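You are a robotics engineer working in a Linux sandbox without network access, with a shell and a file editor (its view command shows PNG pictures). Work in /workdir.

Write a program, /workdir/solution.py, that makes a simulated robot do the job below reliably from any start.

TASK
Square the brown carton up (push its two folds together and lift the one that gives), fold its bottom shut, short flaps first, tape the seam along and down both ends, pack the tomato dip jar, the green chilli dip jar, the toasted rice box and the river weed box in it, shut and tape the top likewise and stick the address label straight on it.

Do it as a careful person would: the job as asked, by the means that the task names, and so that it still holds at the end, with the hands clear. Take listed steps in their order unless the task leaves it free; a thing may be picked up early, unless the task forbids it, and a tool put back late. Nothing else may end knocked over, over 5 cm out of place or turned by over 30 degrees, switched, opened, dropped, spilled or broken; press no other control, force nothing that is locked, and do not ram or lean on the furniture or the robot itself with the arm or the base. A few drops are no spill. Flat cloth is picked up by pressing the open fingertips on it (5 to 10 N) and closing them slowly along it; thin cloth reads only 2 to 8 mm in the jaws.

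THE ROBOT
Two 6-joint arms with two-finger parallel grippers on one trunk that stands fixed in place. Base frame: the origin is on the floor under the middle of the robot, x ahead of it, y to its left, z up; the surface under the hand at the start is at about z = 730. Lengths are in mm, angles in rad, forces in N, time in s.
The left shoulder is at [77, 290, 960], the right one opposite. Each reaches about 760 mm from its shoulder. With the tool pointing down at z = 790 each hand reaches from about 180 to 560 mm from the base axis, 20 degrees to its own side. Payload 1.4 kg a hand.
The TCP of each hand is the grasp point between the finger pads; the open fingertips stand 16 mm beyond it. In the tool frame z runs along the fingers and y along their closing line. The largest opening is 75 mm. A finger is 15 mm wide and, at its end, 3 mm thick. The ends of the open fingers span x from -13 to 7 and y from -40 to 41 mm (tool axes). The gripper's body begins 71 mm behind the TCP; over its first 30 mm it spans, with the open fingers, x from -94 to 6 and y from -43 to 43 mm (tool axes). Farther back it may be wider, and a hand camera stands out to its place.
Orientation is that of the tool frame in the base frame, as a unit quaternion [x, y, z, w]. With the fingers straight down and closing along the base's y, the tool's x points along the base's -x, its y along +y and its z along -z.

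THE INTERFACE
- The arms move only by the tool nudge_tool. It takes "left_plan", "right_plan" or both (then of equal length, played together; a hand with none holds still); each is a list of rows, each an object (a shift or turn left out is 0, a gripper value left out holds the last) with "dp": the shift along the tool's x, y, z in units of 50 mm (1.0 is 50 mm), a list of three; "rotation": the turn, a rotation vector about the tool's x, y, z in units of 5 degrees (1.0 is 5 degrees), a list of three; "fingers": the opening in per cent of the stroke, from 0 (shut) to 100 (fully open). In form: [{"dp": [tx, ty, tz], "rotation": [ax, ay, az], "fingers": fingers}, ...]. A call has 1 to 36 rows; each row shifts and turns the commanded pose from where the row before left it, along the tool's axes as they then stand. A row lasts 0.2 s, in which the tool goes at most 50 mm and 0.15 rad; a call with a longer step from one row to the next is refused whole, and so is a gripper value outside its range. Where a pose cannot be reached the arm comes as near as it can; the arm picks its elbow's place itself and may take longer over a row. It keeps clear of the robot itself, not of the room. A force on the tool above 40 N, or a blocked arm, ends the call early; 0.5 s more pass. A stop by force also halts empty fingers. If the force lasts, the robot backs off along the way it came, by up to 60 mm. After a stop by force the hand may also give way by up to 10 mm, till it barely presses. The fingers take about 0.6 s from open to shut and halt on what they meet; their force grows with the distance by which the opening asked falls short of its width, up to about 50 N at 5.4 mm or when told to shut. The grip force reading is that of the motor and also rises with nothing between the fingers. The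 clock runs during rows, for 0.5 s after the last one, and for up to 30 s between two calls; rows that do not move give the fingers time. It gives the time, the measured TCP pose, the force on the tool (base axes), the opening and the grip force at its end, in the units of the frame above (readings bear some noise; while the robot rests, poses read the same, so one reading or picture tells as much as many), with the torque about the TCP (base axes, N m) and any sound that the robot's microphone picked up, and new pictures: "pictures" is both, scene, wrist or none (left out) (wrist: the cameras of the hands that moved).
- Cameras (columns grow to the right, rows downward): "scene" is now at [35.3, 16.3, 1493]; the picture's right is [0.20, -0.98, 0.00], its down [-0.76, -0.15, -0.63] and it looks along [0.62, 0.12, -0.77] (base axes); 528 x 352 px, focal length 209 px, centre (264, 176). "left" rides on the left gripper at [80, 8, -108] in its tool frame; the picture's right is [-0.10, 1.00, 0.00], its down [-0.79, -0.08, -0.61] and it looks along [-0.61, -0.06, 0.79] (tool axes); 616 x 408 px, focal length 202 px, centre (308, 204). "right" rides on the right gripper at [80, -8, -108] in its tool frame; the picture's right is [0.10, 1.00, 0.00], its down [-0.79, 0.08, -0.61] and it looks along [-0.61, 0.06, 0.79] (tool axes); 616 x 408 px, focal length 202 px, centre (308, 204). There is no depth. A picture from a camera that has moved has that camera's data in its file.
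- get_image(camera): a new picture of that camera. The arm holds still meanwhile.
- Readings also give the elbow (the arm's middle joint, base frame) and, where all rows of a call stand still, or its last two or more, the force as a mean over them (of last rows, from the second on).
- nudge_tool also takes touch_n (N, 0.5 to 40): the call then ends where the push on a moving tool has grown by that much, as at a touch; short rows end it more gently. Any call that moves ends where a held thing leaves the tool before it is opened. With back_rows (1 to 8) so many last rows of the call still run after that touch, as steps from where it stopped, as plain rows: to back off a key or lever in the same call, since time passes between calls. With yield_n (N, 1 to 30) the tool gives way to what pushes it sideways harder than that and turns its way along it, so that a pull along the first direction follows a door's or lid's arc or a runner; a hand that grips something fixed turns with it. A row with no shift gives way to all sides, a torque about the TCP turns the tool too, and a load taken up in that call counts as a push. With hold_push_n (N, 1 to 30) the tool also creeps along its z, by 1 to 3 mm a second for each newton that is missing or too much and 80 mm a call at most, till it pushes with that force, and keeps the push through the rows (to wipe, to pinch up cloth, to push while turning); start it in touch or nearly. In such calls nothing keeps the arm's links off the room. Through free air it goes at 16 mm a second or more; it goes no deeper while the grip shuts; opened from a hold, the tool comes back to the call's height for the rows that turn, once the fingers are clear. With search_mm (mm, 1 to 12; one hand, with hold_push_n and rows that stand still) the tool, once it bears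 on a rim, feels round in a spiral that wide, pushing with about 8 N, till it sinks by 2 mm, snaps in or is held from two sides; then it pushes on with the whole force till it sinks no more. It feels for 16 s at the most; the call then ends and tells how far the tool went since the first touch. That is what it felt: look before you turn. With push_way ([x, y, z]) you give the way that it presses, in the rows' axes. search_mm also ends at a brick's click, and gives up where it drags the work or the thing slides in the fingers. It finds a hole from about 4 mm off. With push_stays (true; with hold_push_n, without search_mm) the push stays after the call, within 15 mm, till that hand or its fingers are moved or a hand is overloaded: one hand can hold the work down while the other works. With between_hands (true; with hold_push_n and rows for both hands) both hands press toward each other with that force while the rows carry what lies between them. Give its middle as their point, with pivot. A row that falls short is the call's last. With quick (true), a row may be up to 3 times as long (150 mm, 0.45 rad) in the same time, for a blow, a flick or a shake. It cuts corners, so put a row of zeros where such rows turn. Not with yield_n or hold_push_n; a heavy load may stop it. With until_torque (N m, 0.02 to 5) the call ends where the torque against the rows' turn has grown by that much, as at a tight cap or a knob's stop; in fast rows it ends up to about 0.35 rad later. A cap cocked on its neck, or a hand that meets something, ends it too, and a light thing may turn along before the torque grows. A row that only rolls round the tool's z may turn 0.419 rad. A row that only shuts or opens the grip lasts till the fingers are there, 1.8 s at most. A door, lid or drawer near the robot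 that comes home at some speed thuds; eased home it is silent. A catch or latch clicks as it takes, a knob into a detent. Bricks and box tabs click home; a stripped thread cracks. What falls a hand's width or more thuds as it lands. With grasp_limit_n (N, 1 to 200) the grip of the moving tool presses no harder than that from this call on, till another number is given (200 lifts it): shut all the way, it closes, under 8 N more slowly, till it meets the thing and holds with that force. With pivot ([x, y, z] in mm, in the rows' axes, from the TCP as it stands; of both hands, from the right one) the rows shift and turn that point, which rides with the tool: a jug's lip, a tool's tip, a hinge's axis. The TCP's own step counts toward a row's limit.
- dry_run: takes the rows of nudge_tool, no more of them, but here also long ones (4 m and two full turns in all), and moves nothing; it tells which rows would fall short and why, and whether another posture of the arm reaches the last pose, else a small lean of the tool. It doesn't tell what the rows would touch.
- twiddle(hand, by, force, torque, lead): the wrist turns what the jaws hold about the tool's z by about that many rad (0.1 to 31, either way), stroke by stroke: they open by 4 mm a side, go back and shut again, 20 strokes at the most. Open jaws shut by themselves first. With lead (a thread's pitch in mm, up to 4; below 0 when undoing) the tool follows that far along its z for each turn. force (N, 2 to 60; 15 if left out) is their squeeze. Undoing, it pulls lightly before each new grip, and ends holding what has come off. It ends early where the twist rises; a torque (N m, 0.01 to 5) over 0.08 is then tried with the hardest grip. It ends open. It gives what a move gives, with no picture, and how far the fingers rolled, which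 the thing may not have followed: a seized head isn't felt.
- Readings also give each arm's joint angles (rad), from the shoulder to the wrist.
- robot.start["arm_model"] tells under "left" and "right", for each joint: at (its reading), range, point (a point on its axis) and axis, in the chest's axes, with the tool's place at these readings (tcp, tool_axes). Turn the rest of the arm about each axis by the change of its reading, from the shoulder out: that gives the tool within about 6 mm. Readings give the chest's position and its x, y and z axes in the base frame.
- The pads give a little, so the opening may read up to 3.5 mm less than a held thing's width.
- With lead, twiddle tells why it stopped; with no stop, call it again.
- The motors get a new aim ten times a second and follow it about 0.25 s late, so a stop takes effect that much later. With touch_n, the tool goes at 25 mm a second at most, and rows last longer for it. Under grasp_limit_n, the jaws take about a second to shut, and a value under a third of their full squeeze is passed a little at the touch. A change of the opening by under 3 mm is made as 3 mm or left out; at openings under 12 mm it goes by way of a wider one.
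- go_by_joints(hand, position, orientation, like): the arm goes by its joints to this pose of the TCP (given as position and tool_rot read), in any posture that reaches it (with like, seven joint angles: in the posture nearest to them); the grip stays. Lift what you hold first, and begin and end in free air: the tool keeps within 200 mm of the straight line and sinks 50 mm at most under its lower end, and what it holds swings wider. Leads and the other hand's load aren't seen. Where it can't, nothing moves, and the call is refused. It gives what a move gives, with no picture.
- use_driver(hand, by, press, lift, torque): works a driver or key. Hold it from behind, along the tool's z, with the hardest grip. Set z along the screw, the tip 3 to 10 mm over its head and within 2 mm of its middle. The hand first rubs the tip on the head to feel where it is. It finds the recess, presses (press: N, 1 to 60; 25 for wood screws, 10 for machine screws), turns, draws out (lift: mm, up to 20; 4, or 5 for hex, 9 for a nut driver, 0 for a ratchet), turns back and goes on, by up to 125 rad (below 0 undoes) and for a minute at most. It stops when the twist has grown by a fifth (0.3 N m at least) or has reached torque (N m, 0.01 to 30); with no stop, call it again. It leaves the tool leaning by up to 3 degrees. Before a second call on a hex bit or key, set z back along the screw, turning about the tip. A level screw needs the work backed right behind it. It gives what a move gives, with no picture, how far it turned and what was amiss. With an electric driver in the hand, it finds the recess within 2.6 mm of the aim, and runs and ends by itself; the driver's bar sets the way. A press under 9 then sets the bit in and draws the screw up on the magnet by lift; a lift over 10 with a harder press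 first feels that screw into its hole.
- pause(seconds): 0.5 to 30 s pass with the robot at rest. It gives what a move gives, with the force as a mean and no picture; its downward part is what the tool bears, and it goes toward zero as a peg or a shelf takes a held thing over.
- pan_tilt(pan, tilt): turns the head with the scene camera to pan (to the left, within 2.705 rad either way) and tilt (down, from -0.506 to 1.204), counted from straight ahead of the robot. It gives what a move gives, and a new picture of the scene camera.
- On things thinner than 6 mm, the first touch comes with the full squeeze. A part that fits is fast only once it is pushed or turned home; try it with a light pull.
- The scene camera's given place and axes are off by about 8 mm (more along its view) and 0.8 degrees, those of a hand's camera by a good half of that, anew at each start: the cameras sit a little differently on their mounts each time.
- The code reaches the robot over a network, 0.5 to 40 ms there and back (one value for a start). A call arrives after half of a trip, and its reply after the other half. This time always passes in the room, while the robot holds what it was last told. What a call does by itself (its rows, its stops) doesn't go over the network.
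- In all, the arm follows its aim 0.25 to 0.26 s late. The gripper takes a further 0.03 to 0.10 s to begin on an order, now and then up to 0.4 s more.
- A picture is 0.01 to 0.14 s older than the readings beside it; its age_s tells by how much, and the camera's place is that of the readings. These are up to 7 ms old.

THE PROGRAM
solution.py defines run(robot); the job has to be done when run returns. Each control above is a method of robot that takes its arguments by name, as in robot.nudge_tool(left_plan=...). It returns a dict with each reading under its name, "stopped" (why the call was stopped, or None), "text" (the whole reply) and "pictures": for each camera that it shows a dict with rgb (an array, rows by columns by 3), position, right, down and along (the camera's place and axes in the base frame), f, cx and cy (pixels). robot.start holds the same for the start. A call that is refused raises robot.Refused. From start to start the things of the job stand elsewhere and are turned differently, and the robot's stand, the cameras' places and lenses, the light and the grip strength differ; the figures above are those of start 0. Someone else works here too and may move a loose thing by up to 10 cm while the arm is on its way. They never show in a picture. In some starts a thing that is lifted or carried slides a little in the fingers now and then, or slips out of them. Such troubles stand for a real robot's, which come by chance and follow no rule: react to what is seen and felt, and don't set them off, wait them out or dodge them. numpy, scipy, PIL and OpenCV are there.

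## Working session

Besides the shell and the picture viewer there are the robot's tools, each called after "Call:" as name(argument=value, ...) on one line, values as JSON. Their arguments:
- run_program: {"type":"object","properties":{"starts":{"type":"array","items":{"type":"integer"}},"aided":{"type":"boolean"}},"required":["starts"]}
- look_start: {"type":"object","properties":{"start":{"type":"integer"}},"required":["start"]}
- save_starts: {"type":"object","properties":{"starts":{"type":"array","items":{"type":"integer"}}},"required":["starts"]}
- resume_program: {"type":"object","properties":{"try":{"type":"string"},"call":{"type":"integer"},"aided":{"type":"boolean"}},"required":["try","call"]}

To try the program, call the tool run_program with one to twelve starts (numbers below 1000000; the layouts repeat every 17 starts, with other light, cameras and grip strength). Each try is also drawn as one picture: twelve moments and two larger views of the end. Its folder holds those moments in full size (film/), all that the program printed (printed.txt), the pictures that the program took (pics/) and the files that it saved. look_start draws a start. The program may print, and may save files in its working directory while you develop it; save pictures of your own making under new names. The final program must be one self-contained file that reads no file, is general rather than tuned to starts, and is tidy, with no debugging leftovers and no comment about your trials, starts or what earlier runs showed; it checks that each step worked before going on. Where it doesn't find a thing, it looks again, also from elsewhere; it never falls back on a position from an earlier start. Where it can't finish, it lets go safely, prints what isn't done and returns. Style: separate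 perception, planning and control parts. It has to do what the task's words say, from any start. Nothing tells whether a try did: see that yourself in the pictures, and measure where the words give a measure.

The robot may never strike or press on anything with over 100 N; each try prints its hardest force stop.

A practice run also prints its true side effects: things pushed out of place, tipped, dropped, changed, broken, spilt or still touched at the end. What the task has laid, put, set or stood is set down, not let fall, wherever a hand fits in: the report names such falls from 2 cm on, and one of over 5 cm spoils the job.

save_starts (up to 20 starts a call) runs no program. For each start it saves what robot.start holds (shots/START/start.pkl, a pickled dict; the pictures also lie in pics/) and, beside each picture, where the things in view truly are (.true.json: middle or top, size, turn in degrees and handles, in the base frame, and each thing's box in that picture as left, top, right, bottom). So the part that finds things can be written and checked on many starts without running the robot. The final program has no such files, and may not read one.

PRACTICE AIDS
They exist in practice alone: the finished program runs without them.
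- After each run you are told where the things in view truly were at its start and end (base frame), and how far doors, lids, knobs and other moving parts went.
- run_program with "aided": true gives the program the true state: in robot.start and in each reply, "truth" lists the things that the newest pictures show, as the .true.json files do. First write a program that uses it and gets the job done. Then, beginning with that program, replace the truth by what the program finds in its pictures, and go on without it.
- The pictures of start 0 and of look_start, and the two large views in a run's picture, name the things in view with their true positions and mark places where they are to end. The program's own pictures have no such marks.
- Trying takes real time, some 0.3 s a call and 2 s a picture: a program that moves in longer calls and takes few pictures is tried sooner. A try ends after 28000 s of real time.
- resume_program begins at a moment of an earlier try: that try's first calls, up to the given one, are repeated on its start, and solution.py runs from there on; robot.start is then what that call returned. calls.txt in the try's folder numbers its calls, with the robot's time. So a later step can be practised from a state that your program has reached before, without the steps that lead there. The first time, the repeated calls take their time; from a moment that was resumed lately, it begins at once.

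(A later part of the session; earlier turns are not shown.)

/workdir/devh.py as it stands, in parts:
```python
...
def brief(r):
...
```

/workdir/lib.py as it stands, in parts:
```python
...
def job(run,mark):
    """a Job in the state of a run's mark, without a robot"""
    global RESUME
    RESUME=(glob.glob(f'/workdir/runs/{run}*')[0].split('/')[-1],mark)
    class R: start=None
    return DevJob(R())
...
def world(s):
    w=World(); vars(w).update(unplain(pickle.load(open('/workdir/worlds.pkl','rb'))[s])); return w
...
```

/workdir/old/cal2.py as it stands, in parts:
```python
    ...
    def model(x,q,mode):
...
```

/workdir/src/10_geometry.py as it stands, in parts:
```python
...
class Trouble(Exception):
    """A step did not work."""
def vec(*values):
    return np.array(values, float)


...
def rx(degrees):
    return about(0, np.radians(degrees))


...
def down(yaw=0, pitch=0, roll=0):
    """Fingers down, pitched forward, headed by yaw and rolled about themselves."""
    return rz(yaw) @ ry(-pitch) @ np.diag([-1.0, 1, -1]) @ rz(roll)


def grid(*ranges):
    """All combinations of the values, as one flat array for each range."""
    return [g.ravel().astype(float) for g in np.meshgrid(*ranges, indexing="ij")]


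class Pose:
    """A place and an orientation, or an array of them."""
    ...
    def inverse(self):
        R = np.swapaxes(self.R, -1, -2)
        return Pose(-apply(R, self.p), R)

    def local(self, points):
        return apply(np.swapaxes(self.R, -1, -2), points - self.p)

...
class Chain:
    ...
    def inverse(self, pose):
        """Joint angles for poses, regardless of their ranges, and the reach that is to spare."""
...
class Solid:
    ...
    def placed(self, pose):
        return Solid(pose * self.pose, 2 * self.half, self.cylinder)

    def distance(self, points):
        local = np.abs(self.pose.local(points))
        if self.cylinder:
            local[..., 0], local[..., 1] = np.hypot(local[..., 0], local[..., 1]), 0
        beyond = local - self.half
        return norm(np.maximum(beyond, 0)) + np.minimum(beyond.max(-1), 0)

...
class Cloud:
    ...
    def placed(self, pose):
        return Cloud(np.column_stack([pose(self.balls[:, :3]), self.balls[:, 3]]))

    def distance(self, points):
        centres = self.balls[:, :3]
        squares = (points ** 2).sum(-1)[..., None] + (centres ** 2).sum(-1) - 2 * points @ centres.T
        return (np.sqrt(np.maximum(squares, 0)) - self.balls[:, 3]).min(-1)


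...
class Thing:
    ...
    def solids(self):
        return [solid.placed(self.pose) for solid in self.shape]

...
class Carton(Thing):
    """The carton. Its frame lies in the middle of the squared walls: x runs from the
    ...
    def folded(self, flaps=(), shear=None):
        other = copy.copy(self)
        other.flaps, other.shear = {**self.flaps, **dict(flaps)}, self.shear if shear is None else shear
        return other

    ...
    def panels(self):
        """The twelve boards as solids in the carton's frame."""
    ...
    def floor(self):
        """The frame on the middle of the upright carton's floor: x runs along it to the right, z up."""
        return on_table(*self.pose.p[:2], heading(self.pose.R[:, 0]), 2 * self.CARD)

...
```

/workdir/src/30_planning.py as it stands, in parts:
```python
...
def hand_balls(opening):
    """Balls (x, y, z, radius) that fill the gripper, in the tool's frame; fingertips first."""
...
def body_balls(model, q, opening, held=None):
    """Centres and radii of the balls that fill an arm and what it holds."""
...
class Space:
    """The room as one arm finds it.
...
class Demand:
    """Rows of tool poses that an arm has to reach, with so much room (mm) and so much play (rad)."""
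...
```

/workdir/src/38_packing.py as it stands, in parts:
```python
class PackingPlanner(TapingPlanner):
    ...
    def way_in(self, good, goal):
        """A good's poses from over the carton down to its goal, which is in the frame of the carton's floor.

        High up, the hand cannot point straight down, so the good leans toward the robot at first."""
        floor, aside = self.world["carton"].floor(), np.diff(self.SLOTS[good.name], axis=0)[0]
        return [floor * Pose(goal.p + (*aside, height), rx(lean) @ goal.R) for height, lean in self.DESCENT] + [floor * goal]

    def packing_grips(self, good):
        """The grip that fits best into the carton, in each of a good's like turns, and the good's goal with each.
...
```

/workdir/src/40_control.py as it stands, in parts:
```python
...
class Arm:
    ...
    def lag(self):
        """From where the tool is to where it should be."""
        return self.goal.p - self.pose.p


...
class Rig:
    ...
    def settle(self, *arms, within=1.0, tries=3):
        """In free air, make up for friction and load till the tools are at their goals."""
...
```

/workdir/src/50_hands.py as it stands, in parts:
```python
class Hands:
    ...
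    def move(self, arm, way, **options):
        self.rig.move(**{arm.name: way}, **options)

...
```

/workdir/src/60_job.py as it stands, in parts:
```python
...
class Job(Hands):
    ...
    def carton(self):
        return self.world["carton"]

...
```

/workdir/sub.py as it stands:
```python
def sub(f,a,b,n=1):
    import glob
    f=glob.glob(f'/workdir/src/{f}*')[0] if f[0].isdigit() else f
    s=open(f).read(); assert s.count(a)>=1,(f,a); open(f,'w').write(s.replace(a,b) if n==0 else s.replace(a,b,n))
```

```bash
cd /workdir && sed -n 1,262p src/20_perception.py
```

```text
# ======================================================================
# Perception: pictures, silhouettes and calibration
# ======================================================================

# The middle and the half width of each paint, in log(red / green) and log(blue / green).
PAINTS = {"table": (-0.20, -0.15, 0.12, 0.11), "card": (0.24, -0.40, 0.16, 0.27),
          "tape": (0.48, -0.90, 0.19, 0.36), "red": (1.15, -0.12, 0.50, 0.30),
          "green": (-0.65, -0.55, 0.35, 0.24), "yellow": (0.16, -1.10, 0.15, 0.48),
          "teal": (-0.90, 0.00, 0.46, 0.17), "white": (0.00, -0.04, 0.13, 0.16)}


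class View:
    """One picture, with the camera's pose (x right, y down, z ahead)."""

    def __init__(self, name, picture):
        self.name, self.rgb = name, np.asarray(picture["rgb"])
        self.f, self.centre = picture["f"], vec(picture["cx"], picture["cy"])
        R = np.array([picture["right"], picture["down"], picture["along"]], float).T
        self.given = Pose(picture["position"], Rotation.from_matrix(R).as_matrix())
        self.pose, self.q, self.opening = self.given, None, None
        self.cast, self.table_level = np.zeros(2), 135.0
        self.blockers, self.screens = np.zeros((0, 4)), []
        self.cache = {}

    def project(self, points, pose=None):
        local = (pose or self.pose).local(points)
        depth = local[..., 2]
        return local[..., :2] / np.maximum(depth, 8)[..., None] * self.f + self.centre, depth

    def at_height(self, pixels, z):
        flat = (np.asarray(pixels, float) - self.centre) / self.f
        rays = np.concatenate([flat, np.ones_like(flat[..., :1])], -1) @ self.pose.R.T
        return self.pose.p + rays * ((z - self.pose.p[2]) / np.minimum(rays[..., 2:], -1e-3))

    @staticmethod
    def sample(image, pixels, outside=np.nan):
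        return map_coordinates(image, [pixels[..., 1] - 0.5, pixels[..., 0] - 0.5], order=1, cval=outside)

    def colours(self):
        if "colours" not in self.cache:
            self.cache["colours"] = cv2.GaussianBlur(self.rgb.astype(np.float32), (0, 0), 0.6)
        return self.cache["colours"]

    def chroma(self):
        logs = np.log(self.colours() + 4)
        return logs[..., [0, 2]] - logs[..., 1:2] - self.cast

    def likeness(self, *paints):
        """For each pixel, from 0 to 1, how much it looks like one of the paints."""
        for paint in set(paints) - set(self.cache):
            off = (((self.chroma() - PAINTS[paint][:2]) / PAINTS[paint][2:]) ** 2).sum(-1)
            self.cache[paint] = (1 / (1 + off ** 3)).astype(np.float32)
            if paint == "white":
                self.cache[paint] *= np.clip(self.colours()[..., 1] / self.table_level * 3 - 2.2, 0, 1)
        return np.maximum.reduce([self.cache[paint] for paint in paints])

    def balance(self):
        """The camera's colour cast and its brightness, as the green table shows them."""
        chroma, level = self.chroma() - PAINTS["table"][:2], self.colours()[..., 1]
        cast = np.zeros(2)
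        for width in (0.13, 0.08, 0.06):
            table = (norm(chroma - cast) < width) & (level > 60)
            if table.sum() < 400:
                return self.cast, self.table_level
            cast = np.median(chroma[table], 0)
        return self.cast + cast, float(np.median(level[table]))

    def sees(self, points, border=4):
        """Whether points lie in the picture with no screen and no part of the robot before them."""
        pixels, depth = self.project(points)
        free = (depth > 25) & (np.abs(pixels - self.centre) < self.centre - border).all(-1)
        rays, balls = points - self.pose.p, self.blockers[:, :3] - self.pose.p
        free &= self.pose.p[0] + rays[..., 0] * np.clip(
            (self.pose.p[2] - PLATE_TOP) / np.maximum(-rays[..., 2], 1), 0, 1) > PLATE_FRONT + 4
        for screen in self.screens:
            free &= ~screen.hides(self.pose.p, points)
        along = unit(rays) @ balls.T
        aside = np.sqrt(np.maximum((balls ** 2).sum(1) - along ** 2, 0))
        hidden = (aside < self.blockers[:, 3] + 2) & (along > 0) & (along < norm(rays)[..., None] + 5)
        return free & ~hidden[..., norm(balls) > self.blockers[:, 3] + 15].any(-1)

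    def share(self, points, *paints):
        """The part of some points that shows a paint, and the part of them that is in sight."""
        seen = self.sees(points)
        values = self.sample(self.likeness(*paints), self.project(points[seen])[0], 0)
        return (float((values > 0.5).mean()) if seen.any() else 0.0), float(seen.mean())


def derivative(function, values, h=1e-4):
    """The derivatives of an array function, one for each value along the first axis."""
    at = function(values)
    return np.array([(function(values + h * e) - at) / h for e in np.eye(len(values))]).reshape(-1, *at.shape)


class Sighting:
    """The outer silhouette of some convex bodies in one view, and the edges found near it."""

    def __init__(self, view, pose, bodies, paints, reach):
        self.view, self.pose = view, pose
        self.trace(bodies)
        self.pixels, depth = view.project(self.points, pose)
        self.scale = view.f / np.maximum(depth, 25)
        self.shifts, self.found = np.zeros(len(depth)), np.zeros(len(depth), bool)
        self.good = self.found
        if len(depth):
            self.seek(paints, np.clip(reach * np.median(self.scale), 2, 45))

    def trace(self, bodies):
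        """Set points along the silhouette; each is a blend of two of the bodies' vertices."""
        vertices = np.vstack(bodies)
        pixels, depth = self.view.project(vertices, self.pose)
        ends, owners = [], []
        for k, first in enumerate(np.cumsum([0] + [len(body) for body in bodies[:-1]])):
            hull = first + cv2.convexHull(np.float32(pixels[first:first + len(bodies[k])]), returnPoints=False)[:, 0]
            ends += zip(hull, np.roll(hull, -1))
            owners += [k] * len(hull)
        (a, b), owners = np.array(ends).T, np.array(owners)
        length = norm(pixels[b] - pixels[a]) + 1e-9
        normals = (pixels[b] - pixels[a])[:, ::-1] * (1, -1) / length[:, None]
        step = 2.5 if self.view.name == "scene" else 5.0
        counts = np.minimum(length / step + 0.75, 60).astype(int) * (np.minimum(depth[a], depth[b]) > 8)
        edge = np.repeat(np.arange(len(a)), counts)
        part = (np.arange(len(edge)) - np.repeat(np.cumsum(counts) - counts, counts) + 0.5) / counts[edge]
        blend = np.eye(len(vertices))[a[edge]] * (1 - part[:, None]) + np.eye(len(vertices))[b[edge]] * part[:, None]
        points = blend @ vertices
        outside = self.view.project(points, self.pose)[0] + 2.5 * normals[edge]
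        beyond = outside @ normals.T - (pixels[a] * normals).sum(1)
        covered = (np.maximum.reduceat(beyond, np.unique(owners, return_index=True)[1], 1) < 1).any(1)
        keep = ~covered & self.view.sees(points)
        self.blend, self.points, self.normals = blend[keep], points[keep], normals[edge][keep]

    def seek(self, paints, reach):
        """Find across the silhouette where the paint ends, then the exact place of that edge."""
        offsets = np.arange(-round(reach) - 2, round(reach) + 2.1, 0.5)
        line = self.pixels[:, None] + offsets[:, None] * self.normals[:, None]
        profile = self.view.sample(self.view.likeness(*paints), line)
        steps = np.nan_to_num(profile[:, :-8] + profile[:, 2:-6] - profile[:, 6:-2] - profile[:, 8:]) / 2
        best = np.argmax(steps - 0.2 * np.abs(offsets[4:-4]) / reach, 1)
        rows, window = np.arange(len(best))[:, None], best[:, None] + np.arange(9)
        colours = np.stack([self.view.sample(channel, line[rows, window], 0)
                            for channel in np.moveaxis(self.view.colours(), -1, 0)], -1)
        contrast = colours[:, :1] - colours[:, -1:]
        cover = ((colours - colours[:, -1:]) * contrast).sum(-1) / ((contrast ** 2).sum(-1) + 1e-3)
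        self.shifts = offsets[best] + 0.5 * (np.clip(cover, -0.2, 1.2).sum(1) - 0.5)
        self.found = steps[rows[:, 0], best] > 0.4

    def gradients(self, pose, points):
        """How each point's picture moves outward as the point moves in the room."""
        local = pose.local(points)
        depth = np.maximum(local[:, 2:], 8)
        along = -(self.normals * local[:, :2]).sum(1, keepdims=True) / depth
        return np.hstack([self.normals, along]) * self.view.f / depth @ pose.R.T

    def by_camera(self, pose, points):
        """The same for the camera's shift and turn, both in base axes."""
        gradients = self.gradients(pose, points)
        return np.hstack([-gradients, -cross(points - pose.p, gradients)])


def leeway(shift, turn, lift=0.2, tilt=0.1):
    """How far a thing's pose may be off: in mm and degrees, along the table and off it."""
    return vec(shift, shift, lift, *np.radians([tilt, tilt, turn]))


class Fit:
    """A thing, changed till its silhouette lies on the edges in some views.

    The spread tells how far each of its values may be off, and the reach how far (mm)
    edges are sought at first. Each view's camera may give a little, too."""
    VIEW_SPREAD = leeway(1.0, 0.2, 1.0, 0.2)

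    def __init__(self, views, thing, spread, reach, view_spread=VIEW_SPREAD):
        count = len(spread)
        prior = np.diag(1 / np.concatenate([spread, *[view_spread] * len(views)]) ** 2)
        x = np.zeros(len(prior))
        for reach in [*np.geomspace(reach, 4, 2 + int(3 * np.log(reach / 4))), 4]:
            bodies = thing.changed(x[:count]).bodies()
            motions = derivative(lambda change: np.vstack(thing.changed(change).bodies()), x[:count])
            self.sightings, J = [], []
            for i, view in enumerate(views):
                own = slice(count + 6 * i, count + 6 * i + 6)
                sighting = Sighting(view, twisted(view.pose, x[own]), bodies, thing.paints, reach)
                rows = np.zeros((len(sighting.points), len(x)))
                rows[:, :count] = (sighting.blend @ motions * sighting.gradients(
                    sighting.pose, sighting.points)).sum(-1).T
                rows[:, own] = sighting.by_camera(sighting.pose, sighting.points)
                self.sightings.append(sighting)
                J.append(rows)
            x, errors, self.information = self.solve(x, np.vstack(J), prior, reach)
        self.change, self.cameras = x[:count], x[count:].reshape(-1, 6)
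        self.thing = thing.changed(self.change)
        for sighting, own in zip(self.sightings, np.split(errors, np.cumsum([len(rows) for rows in J]))):
            sighting.good = sighting.found & (np.abs(own) < 1 + 1.2 * sighting.scale)
        self.count = sum(sighting.good.sum() for sighting in self.sightings)
        self.quality = self.count / (len(errors) + 3)

    def solve(self, x, J, prior, reach):
        shifts, found, scale = (np.concatenate([getattr(sighting, name) for sighting in self.sightings])
                                for name in ("shifts", "found", "scale"))
        width = 0.4 + scale * reach / 6
        step = np.zeros(len(x))
        for loose in (4, 2, 1, 1):
            weights = found / (1 + ((J @ step - shifts) / (loose * width)) ** 2) ** 1.5 / (2 * width ** 2)
            information = J.T @ (J * weights[:, None]) + prior
            step = np.linalg.solve(information, J.T @ (weights * shifts) - prior @ x)
        return x + step, J @ step - shifts, information

    def doubt(self):
        """How far each value may still be off."""
        return np.sqrt(np.diag(np.linalg.inv(self.information)))[:len(self.change)]


def shut_fingertip(view, guess):
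    """The pixel of the shut fingers' tip, or None."""
    left, top = guess.astype(int) - (22, 22)
    patch = view.rgb[top:top + 56, left:left + 45].astype(np.float32).max(2)
    finger = np.percentile(patch[-6:], 15)
    ground = np.median(patch[:12])
    if ground < finger + 50 or np.percentile(patch[:8], 2) < (ground + finger) / 2:
        return None
    cover = np.clip((ground - patch) / (ground - finger), 0, 1)
    labels = cv2.connectedComponents((cover > 0.5).astype(np.uint8))[1]
    blob = labels == labels[-1, np.argmax(cv2.blur(cover, (9, 1))[-1])]
    row = np.argmax(blob.any(1))
    if not 6 < row < 42 or blob[row + 8].sum() > 16:
        return None
    columns = np.nonzero(blob[row + 1:row + 7])[1]
    column = int(round(columns.mean()))
    return vec(left + columns.mean() + 0.5, top + row + 2 - cover[row - 2:row + 2, column].sum())


class Calibration:
    """Fits both arms' errors and all cameras' mounts to views of things on the table."""
    SCENE_SPREAD = leeway(6, 0.8, 14, 0.8)
    SEEN_TIP = vec(5.0, 0, 16)
    HOME = vec(0, 0.45, 1.45, 1.25, 1.57, 0)
    PARTS = {"left": slice(0, 15), "right": slice(15, 30), "scene": slice(30, 36)}

    def __init__(self, models):
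        self.models, self.scene = models, np.zeros(6)

    def camera(self, view, values=None):
        if view.name == "scene":
            values = self.scene if values is None else values
            return view.given * Pose(values[:3], exp_rot(values[3:]))
        model = self.models[view.name]
        return model.camera(view.q, model.calibration if values is None else values)

    def place(self, view):
        """Give a view its calibrated pose; a hand in its own picture moves with it."""
        pose = self.camera(view)
        if view.name != "scene":
            view.blockers[:, :3] = (pose * view.pose.inverse())(view.blockers[:, :3])
        view.pose = pose

    def fit(self, views, things, doubt):
        """Calibrate cameras that may be off by doubt (mm) and put the things right.

        Returns the views that were of use."""
        matches = []
```

```bash
cd /workdir && cat src/38_packing.py src/64_packing.py; awk -F'[][]' '$2>=807 && $2<=925' runs/111_start11/log.txt | grep -E "plan|find|!!|>>|STOP|^\[85[0-6]\]|^\[91[4-9]" | sed -E 's/Fb=90 |Rb=90 |Bb=90 |Lb=90 //g' | cut -c1-210
```

```text
class PackingPlanner(TapingPlanner):
    """Plans how the right hand puts the goods into the carton. They keep to the left, out of the right flap's sweep.

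    A slot is a place on the carton's floor, and the place over which the good is lowered."""
    SLOTS = {"tomato dip jar": ((-77, 46), (-67, 40)), "green chilli dip jar": ((-77, -28), (-67, -24)),
             "toasted rice box": ((-4, 43), (1, 38)), "river weed box": ((-7, -14), (1, -14))}
    DESCENT = ((195, 20), (140, 12), (95, 4), (50, 0), (8, 0))

    def way_in(self, good, goal):
        """A good's poses from over the carton down to its goal, which is in the frame of the carton's floor.

        High up, the hand cannot point straight down, so the good leans toward the robot at first."""
        floor, aside = self.world["carton"].floor(), np.diff(self.SLOTS[good.name], axis=0)[0]
        return [floor * Pose(goal.p + (*aside, height), rx(lean) @ goal.R) for height, lean in self.DESCENT] + [floor * goal]

    def packing_grips(self, good):
        """The grip that fits best into the carton, in each of a good's like turns, and the good's goal with each.

        The hand tilts to lift its camera over the left flap, and leans away from the long wall. The flaps give a little."""
        carton, (x, y), (half_width, _, half_height) = self.world["carton"], self.SLOTS[good.name][0], good.shape[0].half
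        jar = isinstance(good, Jar)
        tilt, along, lean, yaw = grid((3, 6, 9, 12, 15), (0,) if jar else range(-16, 5, 4), range(-8, 13, 4),
                                      range(-30, 31, 10) if jar else (0,))
        grips = Pose(np.column_stack([0 * along, along, 0 * along + 2 * half_height - 1]), down(90, -tilt))
        goals = Pose(np.column_stack([0 * lean + x, 0 * lean + y, half_width * np.abs(sin(lean))]), rx(np.sign(y) * lean) @ rz(yaw - 90))
        giving = carton.folded({(wall, "top"): -9 for wall in Carton.HINGE})
        space = self.space(self.right, 45, skip=[carton.name, good.name], other=None)
        space.solids += [panel.placed(carton.pose) for (_, end), panel in giving.panels().items() if end != "bottom"]
        space.solids += [solid.placed(carton.floor()) for packed in self.world.packed for solid in packed.solids()]
        way = [pose * grips for pose in self.way_in(good, goals)]
        wrist = Space(self.right.model, 45, [], carton.solids(), free_balls=len(hand_balls(0)))
        demands = [Demand(space, way[:-1], 16, 0.15), Demand(space, way[-1:], 3, 0.15), Demand(wrist, way[-1:], 28, 0.15)]
        row = choose(f"pack the {good.name}", demands, np.abs(lean) / 100 - along / 300 + tilt / 200)
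        turns = Pose(R=rz(np.arange(0, 360, 20 if jar else 180)))
        return turns * grips[row], goals[row] * turns.inverse()

    def packing(self, good):
        """The hold and the goal for a good, or None if it cannot be taken in that way where it is."""
        grips, goals = self.packing_grips(good)
        options = [(score, Hold(self.right, grips[row], opening, 70), goals[row]) for opening, penalty in self.openings(good)
                   for row, score in ranked([self.pick_demand(good, self.right, good.pose * grips, opening)], penalty)
                   if score > 0.15]
        return best_of(options, "take a good") if options else None

    def staging(self, good):
        """A hold on a good, and a pose on the table from which the right hand can pack it. None if there is none."""
        grips, _ = self.packing_grips(good)
        spots, costs = self.free_spots(good, (), ())
        near = norm((spots.p - self.right.model.chain.base)[:, :2]) < 510
        poses = spots[near][:, None] * grips
        demand = self.pick_demand(good, self.right, Pose(poses.p.reshape(-1, 3), poses.R.reshape(-1, 3, 3)), self.openings(good)[1][0])
        merit = demand.merits().reshape(-1, len(grips.p)).max(1)
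        return self.carry(good, spots[near], np.where(merit > 0.5, costs[near] - 1.5 * merit, np.inf))

    # ---------------------------------------------------------------- packing

    def pack(self, name):
        """Put a good into the carton, by way of a place nearer to the right hand if it cannot take it where it is."""
        self.keep_in_place("top")
        for _ in range(6):
            good = self.world[name]
            if self.carton.contains(good):
                return self.world.pack(good)
            fetched = self.fetch(good, self.plan.packing)
            if fetched:
                self.put_in(*fetched)
            elif not (self.carry(good, self.plan.staging) or self.get_at(good, self.plan.work_room(self.place))):
                break
        raise Trouble(f"the {name} is not in the carton")

    def put_in(self, arm, goal):
        """Lower the good that a hand holds to its goal on the carton's floor, and look at it there."""
        good, hold = arm.holds
        self.go(arm, self.plan.way_in(good, goal)[0] * hold.pose)
        self.rig.settle(arm)
        self.eyes.check_grip(arm)
        floor = self.locate(self.carton, arm, spread=Carton.LOOSE).floor()
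        way = [pose * hold.pose for pose in self.plan.way_in(good, goal)]
        self.move(arm, way[0])
        for pose in way[1:-1]:
            self.rig.settle(arm, within=1.5, tries=2)
            self.move(arm, pose, speed=70)
        self.move(arm, way[-1].moved(4 * Z), speed=30)
        arm.unload()
        self.move(arm, Go())
        if arm.lost_hold:
            raise Trouble(f"the {good.name} slipped out of the fingers")
        self.rig.grip(arm, good.GIRTH + 10)
        arm.holds = arm.held = None
        self.move(arm, [way[-1].moved(30 * Z), *way[2::-1]], speed=110)
        self.eyes.find(self.world.put(good.at(floor * Pose(goal.p * (1, 1, 0), rz(heading(goal.R[:, 0]))))), arm)
[809] find ['left'] river  [562. 167. 730.] yaw 67 | moved [-1.  2.  0.] | TRUE [([568.0, 162.0, 747.0], 66.0, 0)]
[825] find ['left'] river  [411.  62. 730.] yaw 66 | moved [-0. -1.  0.] | TRUE [([416.0, 60.0, 747.0], 66.0, 0)]
[825] plan packing 0.1s Hold(right <[ 0.  4. 34.] x[  -0. -100.    5.] z[  -0.   -5. -100.]> 75) <[ -7. -14.   3.] x[  0. -99. -14.] z[  0. -14.  99.]>
[829] find ['right'] river  [410.  64. 730.] yaw 66 | moved [-1.  2. -0.] | TRUE [([416.0, 60.0, 747.0], 66.0, 0)]
[844] plan check_grip 0.0s True
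[846] find ['right'] carton [ 486. -130.  780.] yaw -50 Y[  0.   0. 100.] sh 90 Bt=3 | moved [-0. -0.  0.] | TRUE carton [ 489. -131.  780.] yaw -50 Y[  0.  -0. 100.] sh 90 Bb=90
[850]      R [ 478. -149.  894.] lag[-0. -1.  1.] w42.2
[851]      R [ 478. -146.  852.] lag[ 1. -2. -2.] w42.2
[852]      R [ 479. -148.  851.] lag[ 0. -0. -1.] w42.2
[853]      R [ 493. -165.  841.] lag[-13.  17. -35.] w42.2
[854]      R [ 498. -167.  844.] lag[-18.  20. -38.] w42.5 J0.15@4
[855]      R [ 514. -166.  815.] lag[-35.  18.  -9.] w42.2 J0.18@4
[856]    STOP stopped in row 1 (right hand): the force on the tool passed its limit at 40 N (the readings are from after the stop); the commanded pose is now the measured one
[856]      R [ 490. -145.  781.] lag[0. 0. 0.] w42.2
[856] !! weed Trouble('a move ended early: stopped in row 1 (right hand): the force on the tool passed its limit at 40 N (the readings are from after the stop); the pack:3041 put_in:3057 move:2379 move:2136 pla
[872] plan pinch 0.1s Touch([108.5  20.    0. ] z[ 17.  69. -70.] x[-26.  72.  65.]) Touch([-108.5   20.     0. ] z[ 13. -70. -70.] x[-44. -67.  59.])
[877] find ['right', 'left'] carton [ 478. -114.  780.] yaw -47 Y[  0.  -0. 100.] sh 90 Rt=-41 | moved [ 2.  1. -1.] | TRUE carton [ 480. -117.  780.] yaw -47 Y[ -0.   0. 100.] sh 90 Rt=-40 Lb=90
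[889] find [] carton [ 483. -126.  780.] yaw -49 Y[ -2.   0. 100.] sh 90 Rt=-41 Bt=-4 | moved [-2.  4.  0.] | TRUE carton [ 485. -129.  780.] yaw -49 Y[  0.  -0. 100.] sh 90 Rt=-36 Lb=90
[889] plan packing 0.1s Hold(right <[ 0.  4. 34.] x[  -0. -100.    5.] z[  -0.   -5. -100.]> 75) <[ -7. -14.   3.] x[  0. -99. -14.] z[  0. -14.  99.]>
[895] find ['right'] river  [409.  65. 730.] yaw 66 | moved [-0.  1. -0.] | TRUE [([414.0, 63.0, 747.0], 66.0, 0)]
[908] plan check_grip 0.0s True
[910] find ['right'] carton [ 483. -128.  779.] yaw -49 Y[ -0.   1. 100.] sh 90 Rt=-38 | moved [ 0. -2. -1.] | TRUE carton [ 485. -129.  780.] yaw -50 Y[ -0.  -0. 100.] sh 90 Rt=-36 Lb=90
[914]      R [ 472. -142.  852.] lag[-0.  0. -2.] w42.2
[915]      R [ 472. -141.  849.] lag[-0. -1.  1.] w42.2
[916]      R [ 473. -142.  849.] lag[-1. -0.  1.] w42.2
[917]      R [ 472. -140.  806.] lag[ 1. -1. -0.] w42.2
[918]      R [ 474. -142.  774.] lag[ -1.   1. -10.] w42.2
[919]      R [ 475. -141.  772.] lag[ -7.   5. -12.] w42.2
[923] find ['right'] river  [ 476. -141.  737.] yaw -141 | moved [ 9. -9. -0.] | TRUE [([475.0, -143.0, 755.0], -141.0, 0)]
[923] plan crease 0.0s Touch([ 0.  75.  -1.8] z[   0.    0. -100.] x[ 58. -81.   0.])
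```

```bash
cd /workdir && sed -n '/^def hand_balls/,/^class Demand/p' src/30_planning.py; sed -n '/^def hand_balls/,/^def /p' src/10_geometry.py; awk -F'[][]' '$2>=690 && $2<=806' runs/111_start11/log.txt | grep -E "plan packing|find \['right'\] (toma|green|toas)|lag\[[^]]*[0-9][0-9]\." | cut -c1-200
```

```text
def hand_balls(opening):
    """Balls (x, y, z, radius) that fill the gripper, in the tool's frame; fingertips first."""
    balls = []
    for z, xs, out, radius in ((13, (-9, 2), 1.5, 3), (4, (-14, -6, 2), 1.5, 4), (-10, (-25, -12, 0), 2, 6),
                               (-28, (-44, -24, -3), 5, 9), (-55, (-80, -57, -33, -8), 11, 14)):
        balls += [(x, side * (opening / 2 + out), z, radius) for side in (1, -1) for x in xs]
    balls += [(x, y, -84, 16) for x in (-80, -56, -32, -8) for y in (-29, 0, 29)]
    balls += [(-44, 0, z, 31) for z in (-115, -140, -170)]
    balls += [(x, 0, -118, 10) for x in (0, 25, 50)] + [(86, 0, -116, 24)]
    return np.array(balls, float)


TIP_BALLS, FINGER_BALLS = 10, 22
ARM_RADII = vec(34, 44, 36, 36, 38, 40, 58, 42, 42)


def body_balls(model, q, opening, held=None):
    """Centres and radii of the balls that fill an arm and what it holds."""
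    tool, points, directions = model.links(q)
    hand = hand_balls(opening)
    hand = hand if held is None else np.vstack([hand, held])
    centres = tool.p[..., None, :] + hand[:, :3] @ np.swapaxes(tool.R, -1, -2)
    shoulder, elbow, wrist, swivel = np.moveaxis(points[..., 1:5, :], -2, 0)
    arm = [swivel - 68 * model.chain.side * directions[..., 4, :]]
    arm += [wrist + (elbow - wrist) * part for part in (0, 0.2, 0.4, 0.6, 0.8, 1)]
    arm += [elbow + (shoulder - elbow) * part for part in (0.3, 0.6)]
    return np.concatenate([centres, np.stack(arm, -2)], -2), np.concatenate([hand[:, 3], ARM_RADII])


def joined(balls):
    """Rows of sets of balls as one set."""
    centres, radii = balls
    return centres.reshape(-1, 3), np.tile(radii, len(centres))


def distance_to(solids, centres, radii):
    """The least distance of each set of balls from some solids."""
    least = np.full(centres.shape[:-2], 200.0)
    low, high = centres.min(tuple(range(centres.ndim - 1))), centres.max(tuple(range(centres.ndim - 1)))
    for solid in solids:
        reach = np.abs(solid.pose.R) @ solid.half + 120
        if (solid.pose.p + reach > low).all() and (solid.pose.p - reach < high).all():
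            least = np.minimum(least, (solid.distance(centres) - radii).min(-1))
    return least


def distance_between(first, second):
    """The least distance between two sets of balls."""
    (a, a_radii), (b, b_radii) = first, second
    squares = (a ** 2).sum(-1)[..., None] + (b ** 2).sum(-1)[..., None, :] - 2 * a @ np.swapaxes(b, -1, -2)
    return (np.sqrt(np.maximum(squares, 0)) - a_radii[:, None] - b_radii).min((-1, -2))


class Space:
    """The room as one arm finds it.

    The whole arm keeps off the solids, and off the balls of the other arm. The first
    few balls of the fingers, and what the hand holds, may touch what is near."""
    BODY = [Solid(Pose((-20, 0, 868)), (390, 1000, 56)), Solid(Pose((0, 0, 1200)), (80, 80, 620), True)]

    def __init__(self, model, opening, solids, near=(), other=None, held=None, free_balls=TIP_BALLS):
        self.model, self.opening, self.other, self.held = model, opening, other, held
        self.solids, self.near, self.free_balls = [*self.BODY, *solids], list(near), free_balls

    def balls(self, q):
        return body_balls(self.model, q, self.opening, self.held)

    def clearance(self, q):
        centres, radii = self.balls(q)
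        least = distance_to(self.solids, centres, radii)
        if self.near:
            rest = np.r_[self.free_balls:len(hand_balls(0)), -len(ARM_RADII):0]
            least = np.minimum(least, distance_to(self.near, centres[..., rest, :], radii[rest]))
        if self.other is not None:
            least = np.minimum(least, distance_between((centres, radii), self.other) - 10)
        return least

    def passable(self, a, b, floor):
        count = 2 + int(np.abs((b - a) * vec(500, 500, 400, 260, 200, 110)).sum() / 22)
        q = np.linspace(a, b, count)
        return (self.clearance(q) >= floor(q)).all()

    def route(self, start, goal):
        """Joint waypoints from start to goal through free air, with room to spare if there is any."""
        try:
            return self.route_with(18.0, start, goal)
        except Trouble:
            return self.route_with(6.0, start, goal)

    def route_with(self, margin, start, goal):
        ends = np.array([start, goal])
        places, slack = self.model.forward(ends), np.minimum(self.clearance(ends), margin) - 1.5

        def floor(q):
            length, angle = places.gap(self.model.forward(q)[:, None])
            return np.minimum(margin, (slack + 0.1 * (length + 100 * angle)).min(1))

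        if self.passable(start, goal, floor):
            return [goal]
        outs, ins = self.escapes(start, floor), self.escapes(goal, floor)
        ways = sorted(([start, a, b, goal] for a in outs for b in ins), key=lambda way: norm(np.diff(way, axis=0)).sum())
        for way in ways:
            if self.passable(way[1], way[2], floor):
                return self.shortened(way, floor)
        way = self.grow_trees(*[max(side, key=lambda q: self.clearance(q)) for side in (outs, ins)], floor)
        return self.shortened([start, *way, goal], floor)

    def escapes(self, q, floor):
        """A posture itself, and those that are freely reached from it by backing and rising."""
        pose = self.model.forward(q)
        back, up = vec((0, 60, 40, 0, 60, 0), (70, 0, 70, 140, 140, 220))
        joints, margin = self.model.inverse(pose.backed(back[:, None]).moved(up[:, None] * Z))
        return [q] + [other for other in joints[margin > 0.03] if self.passable(q, other, floor)]

    def grow_trees(self, start, goal, floor):
        trees, random = [([start], [None]), ([goal], [None])], np.random.default_rng(0)
        low = np.maximum(np.minimum(start, goal) - 0.9, self.model.chain.low + 0.1)
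        high = np.minimum(np.maximum(start, goal) + 0.9, self.model.chain.high - 0.1)

        def extend(tree, target, step):
            nodes, parents = tree
            i = int(np.argmin(norm(np.array(nodes) - target)))
            q = nodes[i] + (target - nodes[i]) * min(1, step / (norm(target - nodes[i]) + 1e-9))
            if not self.passable(nodes[i], q, floor):
                return False
            nodes.append(q)
            parents.append(i)
            return True

        def branch(tree):
            i, way = len(tree[0]) - 1, []
            while i is not None:
                way.append(tree[0][i])
                i = tree[1][i]
            return way

        for n in range(600):
            one, other = trees[n % 2], trees[1 - n % 2]
            target = random.uniform(low, high)
            if n % 4 < 2:
                target = np.clip(random.normal(one[0][random.integers(len(one[0]))], 0.25), low, high)
            if extend(one, target, 0.4) and extend(other, one[0][-1], 9):
                return branch(trees[0])[::-1] + branch(trees[1])[1:]
        raise Trouble("no free way for the arm was found")

    def shortened(self, way, floor):
        short, i = [], 0
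        while i < len(way) - 1:
            i = next(j for j in range(len(way) - 1, i, -1) if j == i + 1 or self.passable(way[i], way[j], floor))
            short.append(way[i])
        return short


class Demand:
[701] plan packing 0.0s None
[710]      L [466. 185. 790.] lag[ 9. -1. 14.] w42.7
[720] plan packing 0.0s Hold(right <[ 0.  0. 65.] x[-34. -94.   5.] z[  -2.   -5. -100.]> 75) <[-77. -28.   0.] x[ 64. -77.   0.] z[  0.   0. 100.]>
[723] find ['right'] green  [351.   5. 730.] yaw -4 | moved [-1.  1.  0.] | TRUE [([355.0, 2.0, 763.0], 28.0, 0)]
[731]      R [347.   3. 797.] lag[ 3.  2. 12.] w42.9
[732]      R [ 412. -102.  968.] lag[-0. -0. 11.] w42.9
[754] plan packing 0.0s None
[773] plan packing 0.0s Hold(right <[ 0.  4. 39.] x[  0. 100.   5.] z[   0.    5. -100.]> 75) <[-4. 43.  5.] x[-0. 98. 21.] z[  0. -21.  98.]>
[776] find ['right'] toaste [366.  94. 730.] yaw 49 | moved [2. 0. 0.] | TRUE [([368.0, 90.0, 750.0], -132.0, 0)]
[785]      R [353.  93. 768.] lag[ 5.  4. 12.] w42.5
[786]      R [ 497. -107.  942.] lag[ 4. -1. 11.] w42.5
[806] find ['right'] toaste [ 512. -104.  737.] yaw 39 | moved [-4. -6.  0.] | TRUE [([516.0, -104.0, 757.0], -140.0, 0)]
[806] plan packing 0.1s None
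```

```bash
cd /workdir && cat > /tmp/e.py <<'EOF'
from sub import sub
sub('38', '''    A slot is a place on the carton's floor, and the place over which the good is lowered."""
    SLOTS = {"tomato dip jar": ((-77, 46), (-67, 40)), "green chilli dip jar": ((-77, -28), (-67, -24)),
             "toasted rice box": ((-4, 43), (1, 38)), "river weed box": ((-7, -14), (1, -14))}
    DESCENT = ((195, 20), (140, 12), (95, 4), (50, 0), (8, 0))
''', '''    The hand is nearly as long as the carton: its body has to pass the right flap's edge, and later its camera the left one's.
    So a slot is a place on the floor, and the places over which the good is lowered at first and at last."""
    SLOTS = {"tomato dip jar": ((-77, 46), (-67, 40), (-67, 40)), "green chilli dip jar": ((-77, -28), (-67, -24), (-67, -24)),
             "toasted rice box": ((-1, 43), (-16, 38), (2, 38)), "river weed box": ((-1, -14), (-16, -14), (2, -14))}
    DESCENT = ((195, 20), (140, 12), (100, 4), (75, 0), (65, 0), (35, 0), (8, 0))
''')
sub('38', '''        floor, aside = self.world["carton"].floor(), np.diff(self.SLOTS[good.name], axis=0)[0]
        return [floor * Pose(goal.p + (*aside, height), rx(lean) @ goal.R) for height, lean in self.DESCENT] + [floor * goal]
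''', '''        floor, (slot, first, last) = self.world["carton"].floor(), vec(*self.SLOTS[good.name])
        return [floor * Pose(goal.p + (*((first if height > 70 else last) - slot), height), rx(lean) @ goal.R)
                for height, lean in self.DESCENT] + [floor * goal]
''')
sub('38', 'range(-16, 5, 4)', 'range(-8, 13, 4)')
sub('38', '''        wrist = Space(self.right.model, 45, [], carton.solids(), free_balls=len(hand_balls(0)))
        demands = [Demand(space, way[:-1], 16, 0.15), Demand(space, way[-1:], 3, 0.15), Demand(wrist, way[-1:], 28, 0.15)]
''', '''        wrist = Space(self.right.model, 45, [], carton.solids(), free_balls=len(hand_balls(0)))
        demands = [Demand(space, way[:-1], 16, 0.15), Demand(space, way[-1:], 3, 0.15), Demand(wrist, way[-1:], 28, 0.15)]
''')
EOF
python - < /tmp/e.py; cat > /tmp/s.py <<'EOF'
from lib import *
for mark, name in (('chilli', 'toasted rice box'), ('rice', 'river weed box')):
    j = job('111_start11', mark); P = j.plan; c = j.carton; good = j.world[name]
    grips, goals = P.packing_grips(good)
    g, goal = grips[0], goals[0]
    print(name, brief(g), brief(goal))
    pan = {k: p.placed(c.pose) for k, p in c.panels().items()}
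    nb = len(hand_balls(0))
    for h, pose in zip([d[0] for d in P.DESCENT] + [0], P.way_in(good, goal)):
        T = pose * g; q = j.right.model.inverse(T)[0]; cen, rad = body_balls(j.right.model, q, 45)
        d = lambda so, sl: int((so.distance(cen[sl]) - rad[sl]).min())
        print(h, 'tcp', c.floor().local(T.p).round(0), 'R flap body', d(pan['right', 'top'], slice(0, nb - 4)), 'wrist', d(pan['right', 'top'], slice(nb, None)), 'L flap cam', d(pan['left', 'top'], slice(nb - 4, nb)),
              'long', min(d(pan[w, e], slice(None)) for w in ('front', 'back') for e in ('top', 'wall')), 'goods', min(d(so.placed(c.floor()), slice(None)) for p in j.world.packed for so in p.solids()))
EOF
python - < /tmp/s.py
```

```text
toasted rice box <[ 0. -4. 39.] x[  -0. -100.    5.] z[  -0.   -5. -100.]> <[-1. 43.  5.] x[  0. -98. -21.] z[  0. -21.  98.]>
195 tcp [-20.  17. 233.] R flap body 92 wrist 213 L flap cam 148 long 70 goods 144
140 tcp [-20.  22. 180.] R flap body 53 wrist 164 L flap cam 103 long 23 goods 97
100 tcp [-20.  27. 142.] R flap body 33 wrist 127 L flap cam 71 long 16 goods 66
75 tcp [-20.  30. 118.] R flap body 28 wrist 102 L flap cam 49 long 8 goods 49
65 tcp [ -2.  30. 108.] R flap body 10 wrist 87 L flap cam 42 long 6 goods 55
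35 tcp [-2. 30. 78.] R flap body 6 wrist 58 L flap cam 15 long 7 goods 44
8 tcp [-2. 30. 51.] R flap body 6 wrist 32 L flap cam 0 long 8 goods 43
0 tcp [-5. 35. 43.] R flap body 9 wrist 27 L flap cam -4 long 3 goods 41
river weed box <[ 0.  4. 34.] x[  -0. -100.    5.] z[  -0.   -5. -100.]> <[ -1. -14.   3.] x[  0. -99. -14.] z[  0. -14.  99.]>
195 tcp [-12. -30. 228.] R flap body 88 wrist 206 L flap cam 150 long 48 goods 141
140 tcp [-12. -26. 175.] R flap body 46 wrist 155 L flap cam 103 long 20 goods 93
100 tcp [-12. -21. 136.] R flap body 25 wrist 116 L flap cam 69 long 4 goods 61
75 tcp [-12. -19. 112.] R flap body 20 wrist 90 L flap cam 46 long 3 goods 44
65 tcp [  6. -19. 102.] R flap body 2 wrist 75 L flap cam 43 long 2 goods 49
35 tcp [  6. -19.  72.] R flap body 0 wrist 46 L flap cam 18 long 1 goods 19
8 tcp [  6. -19.  45.] R flap body -1 wrist 20 L flap cam 7 long 0 goods 3
0 tcp [  3. -19.  37.] R flap body 1 wrist 13 L flap cam 3 long 0 goods 3
```

```bash
cd /workdir && cat > /tmp/e.py <<'EOF'
from sub import sub
sub('38', '''giving = carton.folded({(wall, "top"): -9 for wall in Carton.HINGE})''', '''giving = carton.folded({(wall, "top"): -9 for wall in ("front", "right", "back")})''')
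sub('38', "The flaps give a little.", "The other flaps give a little.")
sub('64', '''        for pose in way[1:-1]:
            self.rig.settle(arm, within=1.5, tries=2)
            self.move(arm, pose, speed=70)
''', '''        for pose in way[1:-1]:
            if arm.lag[2] < -14:
                raise Trouble(f"something is in the way of the {good.name}")
            self.rig.settle(arm, within=2, tries=1)
            self.move(arm, pose, speed=70)
''')
EOF
python - < /tmp/e.py; python - < /tmp/s.py
```

```text
toasted rice box <[ 0. -4. 39.] x[ -0. -99.  10.] z[ -0. -10. -99.]> <[-1. 43.  5.] x[  0. -98. -21.] z[  0. -21.  98.]>
195 tcp [-20.  17. 233.] R flap body 87 wrist 207 L flap cam 152 long 70 goods 144
140 tcp [-20.  22. 180.] R flap body 48 wrist 158 L flap cam 108 long 22 goods 97
100 tcp [-20.  27. 142.] R flap body 29 wrist 120 L flap cam 75 long 16 goods 66
75 tcp [-20.  30. 118.] R flap body 25 wrist 95 L flap cam 53 long 6 goods 49
65 tcp [ -2.  30. 108.] R flap body 7 wrist 80 L flap cam 48 long 5 goods 54
35 tcp [-2. 30. 78.] R flap body 2 wrist 51 L flap cam 22 long 6 goods 43
8 tcp [-2. 30. 51.] R flap body 2 wrist 25 L flap cam 6 long 7 goods 43
0 tcp [-5. 35. 43.] R flap body 5 wrist 18 L flap cam 1 long 2 goods 40
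river weed box <[ 0.  4. 34.] x[  -0. -100.    5.] z[  -0.   -5. -100.]> <[ -1. -14.   3.] x[  0. -99. -14.] z[  0. -14.  99.]>
195 tcp [-12. -30. 228.] R flap body 88 wrist 206 L flap cam 150 long 48 goods 141
140 tcp [-12. -26. 175.] R flap body 46 wrist 155 L flap cam 103 long 20 goods 93
100 tcp [-12. -21. 136.] R flap body 25 wrist 116 L flap cam 69 long 4 goods 61
75 tcp [-12. -19. 112.] R flap body 20 wrist 90 L flap cam 46 long 3 goods 44
65 tcp [  6. -19. 102.] R flap body 2 wrist 75 L flap cam 43 long 2 goods 49
35 tcp [  6. -19.  72.] R flap body 0 wrist 46 L flap cam 18 long 1 goods 19
8 tcp [  6. -19.  45.] R flap body -1 wrist 20 L flap cam 7 long 0 goods 3
0 tcp [  3. -19.  37.] R flap body 1 wrist 13 L flap cam 3 long 0 goods 3
```

```bash
cd /workdir && cat > /tmp/e.py <<'EOF'
from sub import sub
sub('38', '''        tilt, along, lean, yaw = grid((3, 6, 9, 12, 15), (0,) if jar else range(-8, 13, 4), range(-8, 13, 4),
                                      range(-30, 31, 10) if jar else (0,))
        grips = Pose(np.column_stack([0 * along, along, 0 * along + 2 * half_height - 1]), down(90, -tilt))
''', '''        tilt, lean, yaw = grid((3, 6, 9, 12, 15), range(-8, 13, 4), range(-30, 31, 10) if jar else (0,))
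        grips = Pose(np.tile((0, 0 if jar else 6, 2 * half_height - 1), (len(tilt), 1)), down(90, -tilt))
''')
sub('38', 'np.abs(lean) / 100 - along / 300 + tilt / 200', 'np.abs(lean) / 100 + tilt / 200')
sub('38', '((-1, 43), (-16, 38), (2, 38))', '((0, 43), (-16, 38), (2, 38))')
sub('38', '((-1, -14), (-16, -14), (2, -14))', '((0, -14), (-16, -14), (2, -14))')
sub('38', 'Demand(wrist, way[-1:], 28, 0.15)', 'Demand(wrist, way[-1:], 20, 0.15)')
EOF
python - < /tmp/e.py; python - < /tmp/s.py | grep -v "^1[49]"; cat src/50_hands.py
```

```text
toasted rice box <[ 0.  6. 39.] x[  -0. -100.    5.] z[  -0.   -5. -100.]> <[ 0. 43.  5.] x[  0. -98. -21.] z[  0. -21.  98.]>
100 tcp [-10.  27. 142.] R flap body 24 wrist 124 L flap cam 72 long 16 goods 71
75 tcp [-10.  30. 118.] R flap body 18 wrist 99 L flap cam 50 long 8 goods 56
65 tcp [  8.  30. 108.] R flap body 0 wrist 84 L flap cam 46 long 6 goods 63
35 tcp [ 8. 30. 78.] R flap body -3 wrist 55 L flap cam 22 long 7 goods 54
8 tcp [ 8. 30. 51.] R flap body -3 wrist 28 L flap cam 8 long 8 goods 53
0 tcp [ 6. 35. 43.] R flap body -1 wrist 21 L flap cam 6 long 3 goods 51
river weed box <[ 0.  6. 34.] x[  -0. -100.    5.] z[  -0.   -5. -100.]> <[  0. -14.   2.] x[   0. -100.   -7.] z[  0.  -7. 100.]>
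100 tcp [-10. -19. 135.] R flap body 24 wrist 112 L flap cam 70 long 9 goods 63
75 tcp [-10. -16. 110.] R flap body 18 wrist 85 L flap cam 46 long 8 goods 46
65 tcp [  8. -16. 100.] R flap body 0 wrist 71 L flap cam 43 long 8 goods 45
35 tcp [  8. -16.  70.] R flap body -2 wrist 41 L flap cam 20 long 8 goods 16
8 tcp [  8. -16.  43.] R flap body -3 wrist 15 L flap cam 9 long 7 goods 1
0 tcp [  6. -16.  35.] R flap body -1 wrist 8 L flap cam 6 long 7 goods 1


class Hands:
    """The moves that all steps are made of."""

    def __init__(self, rig):
        self.rig, self.left, self.right = rig, rig.left, rig.right
        self.world, self.origins = World(), {}
        self.eyes, self.plan = Eyes(rig, self.world), LabellingPlanner(self.world, rig.left, rig.right)

    def move(self, arm, way, **options):
        self.rig.move(**{arm.name: way}, **options)

    def move_all(self, ways, **options):
        self.rig.move(**{arm.name: way for arm, way in ways.items()}, **options)

    def bear(self, legs, **options):
        self.rig.bear(**{arm.name: leg for arm, leg in legs.items()}, **options)

    def go(self, arm, to, opening=None, **room):
        """Take a hand through free air to a pose or a posture."""
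        q = to if isinstance(to, np.ndarray) else arm.model.inverse(to)[0]
        widest = arm.opening if opening is None else max(opening, arm.opening)
        if np.abs(q - arm.q_goal).max() < 0.01 and opening is None:
            return
        space = self.plan.space(arm, widest, **room)
        if arm.held is None:
            space.held = np.vstack([hand_balls(part * widest)[:FINGER_BALLS] for part in (0, 0.5)])
        way = space.route(arm.q_goal, q)
        self.move(arm, [Go(posture, opening) for posture in way], speed=230, spin=0.7)
        if arm.adrift or np.abs(arm.q_goal - arm.q + arm.trim).max() > 0.02 or arm.trim.any():
            self.rig.anchor(arm)

    def park(self, *arms):
        for arm in arms:
            self.go(arm, Planner.PARKS[arm.name])

    def locate(self, thing, *arms, **options):
        """A thing as it is now. If it is not seen, the hands make way and then look for it themselves."""
        seen = self.eyes.find(thing, *arms, **options)
        idle = [arm for arm in (self.right, self.left) if not arm.busy]
        if not seen and idle:
            self.park(*idle)
            seen = self.eyes.find(thing, **options)
        for arm in idle * (not seen):
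            for q in self.plan.lookouts(arm, thing.pose.p, 2, (220, 380), 30):
                self.go(arm, q)
                seen = seen or self.eyes.find(thing, arm, **options)
            self.park(arm)
            if seen:
                break
        if not seen:
            raise Trouble(f"the {thing.name} was not found")
        return seen

    def approach(self, name, plan, **options):
        """Bring hands to their places before a thing, anew if it is then seen elsewhere.

        The plan takes the thing and gives what was chosen, and a function that gives for
        the thing a waypoint for each hand. Returns the thing and what was chosen."""
        for _ in range(4):
            thing = self.world[name]
            chosen, hover = plan(thing)
            legs = hover(thing)
            self.park(*[arm for arm in (self.left, self.right) if arm is not next(iter(legs)) and not arm.busy])
            for arm, leg in legs.items():
                self.go(arm, leg.to, leg.opening)
            goals = [arm.q_goal for arm in legs]
            seen = self.locate(thing, *legs, **options)
            length, angle = thing.pose.gap(seen.pose)
            if length < 14 and angle < 0.14 and all(arm.q_goal is q for arm, q in zip(legs, goals)):
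                self.move_all(hover(seen), speed=80)
                self.rig.settle(*legs)
                return seen, chosen
        raise Trouble(f"the {name} does not stay in its place")

    def drag(self, start, goal, touches, force):
        """Press fingertips on a thing that they hover over, and lead its frame from a start to a goal."""
        def legs(frame, height, pushes):
            return {arm.name: Go(touch.pose(frame, height * Z), push=pushes[arm], at=touch.tip) for arm, touch in touches.items()}
        weight = {arm: -force * Z for arm in touches}
        self.rig.move(**legs(start, 0, {arm: 0 * Z for arm in touches}), speed=50)
        self.rig.bear(**legs(start, 0, weight))
        count = 1 + int(max(norm(goal(touch.point) - start(touch.point)) for touch in touches.values()) / 30)
        frames = [slide(start, goal, part) for part in np.linspace(0, 1, count + 1)]
        friction = dict.fromkeys(touches, 0.4 * force)
        for before, after in zip(frames, frames[1:]):
            ways = {arm: unit(after(touch.point) - before(touch.point) + 1e-6 * X) for arm, touch in touches.items()}
            self.rig.move(**legs(after, 0, {arm: weight[arm] + friction[arm] * ways[arm] for arm in touches}), speed=80)
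            for arm, touch in touches.items():
                friction[arm] = np.clip(friction[arm] + 0.7 * arm.error(touch.tip) @ ways[arm], 0, force)
        self.rig.bear(**{arm.name: Go(arm.pose, push=0 * Z, at=touch.tip) for arm, touch in touches.items()})
        self.move_all({arm: arm.goal.moved(30 * Z) for arm in touches})

    def grasp(self, thing, hold):
        """Close in on a thing that the hand hovers before, and grip it."""
        arm, pose = hold.arm, thing.pose * hold.pose
        self.move(arm, pose.backed(20), speed=110)
        self.rig.settle(arm, within=1.5, tries=1)
        self.move(arm, pose, speed=60)
        self.rig.grip(arm, 0, grasp_limit_n=thing.SQUEEZE)

    def pick(self, thing, hold):
        arm = hold.arm
        self.grasp(thing, hold)
        if abs(arm.width - thing.GIRTH) > 8:
            self.release(hold)
            raise Trouble(f"the grip missed the {thing.name}")
        arm.take(thing, Hold(arm, hold.pose, min(hold.opening, 64), hold.way_in))
        self.origins[thing.name] = self.world.things.pop(thing.name).pose
        self.move(arm, arm.pose.moved(30 * Z), speed=80)

    def set_down(self, arm, goal, height=30):
        """Carry what a hand holds to a pose and let it go there."""
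        thing, hold = arm.holds
        pose = goal * hold.settled(0.5)
        self.go(arm, pose.moved(height * Z))
        self.rig.settle(arm, within=1.5)
        self.move(arm, pose.moved(-3 * Z), speed=50)
        arm.unload()
        self.move(arm, pose)
        self.release(hold)
        return self.world.put(thing.at(goal))

    def lift_off(self, arm, touch):
        """Ease a pressing fingertip and raise it."""
        self.bear({arm: Go(arm.pose, push=0 * Z, at=touch.tip)})
        self.move(arm, arm.goal.moved(30 * Z))

    def release(self, hold):
        arm = hold.arm
        self.rig.grip(arm, hold.opening)
        arm.holds = arm.held = None
        arm.unload()
        self.move(arm, arm.goal.backed(hold.way_in), speed=110)

    def grip_card(self, hold):
        self.rig.grip(hold.arm, 0, grasp_limit_n=Carton.SQUEEZE)
        if not 1.0 < hold.arm.width < 6:
            self.release(hold)
            raise Trouble("the grip missed the flap")
        hold.arm.holds = (self.world["carton"], hold)
```

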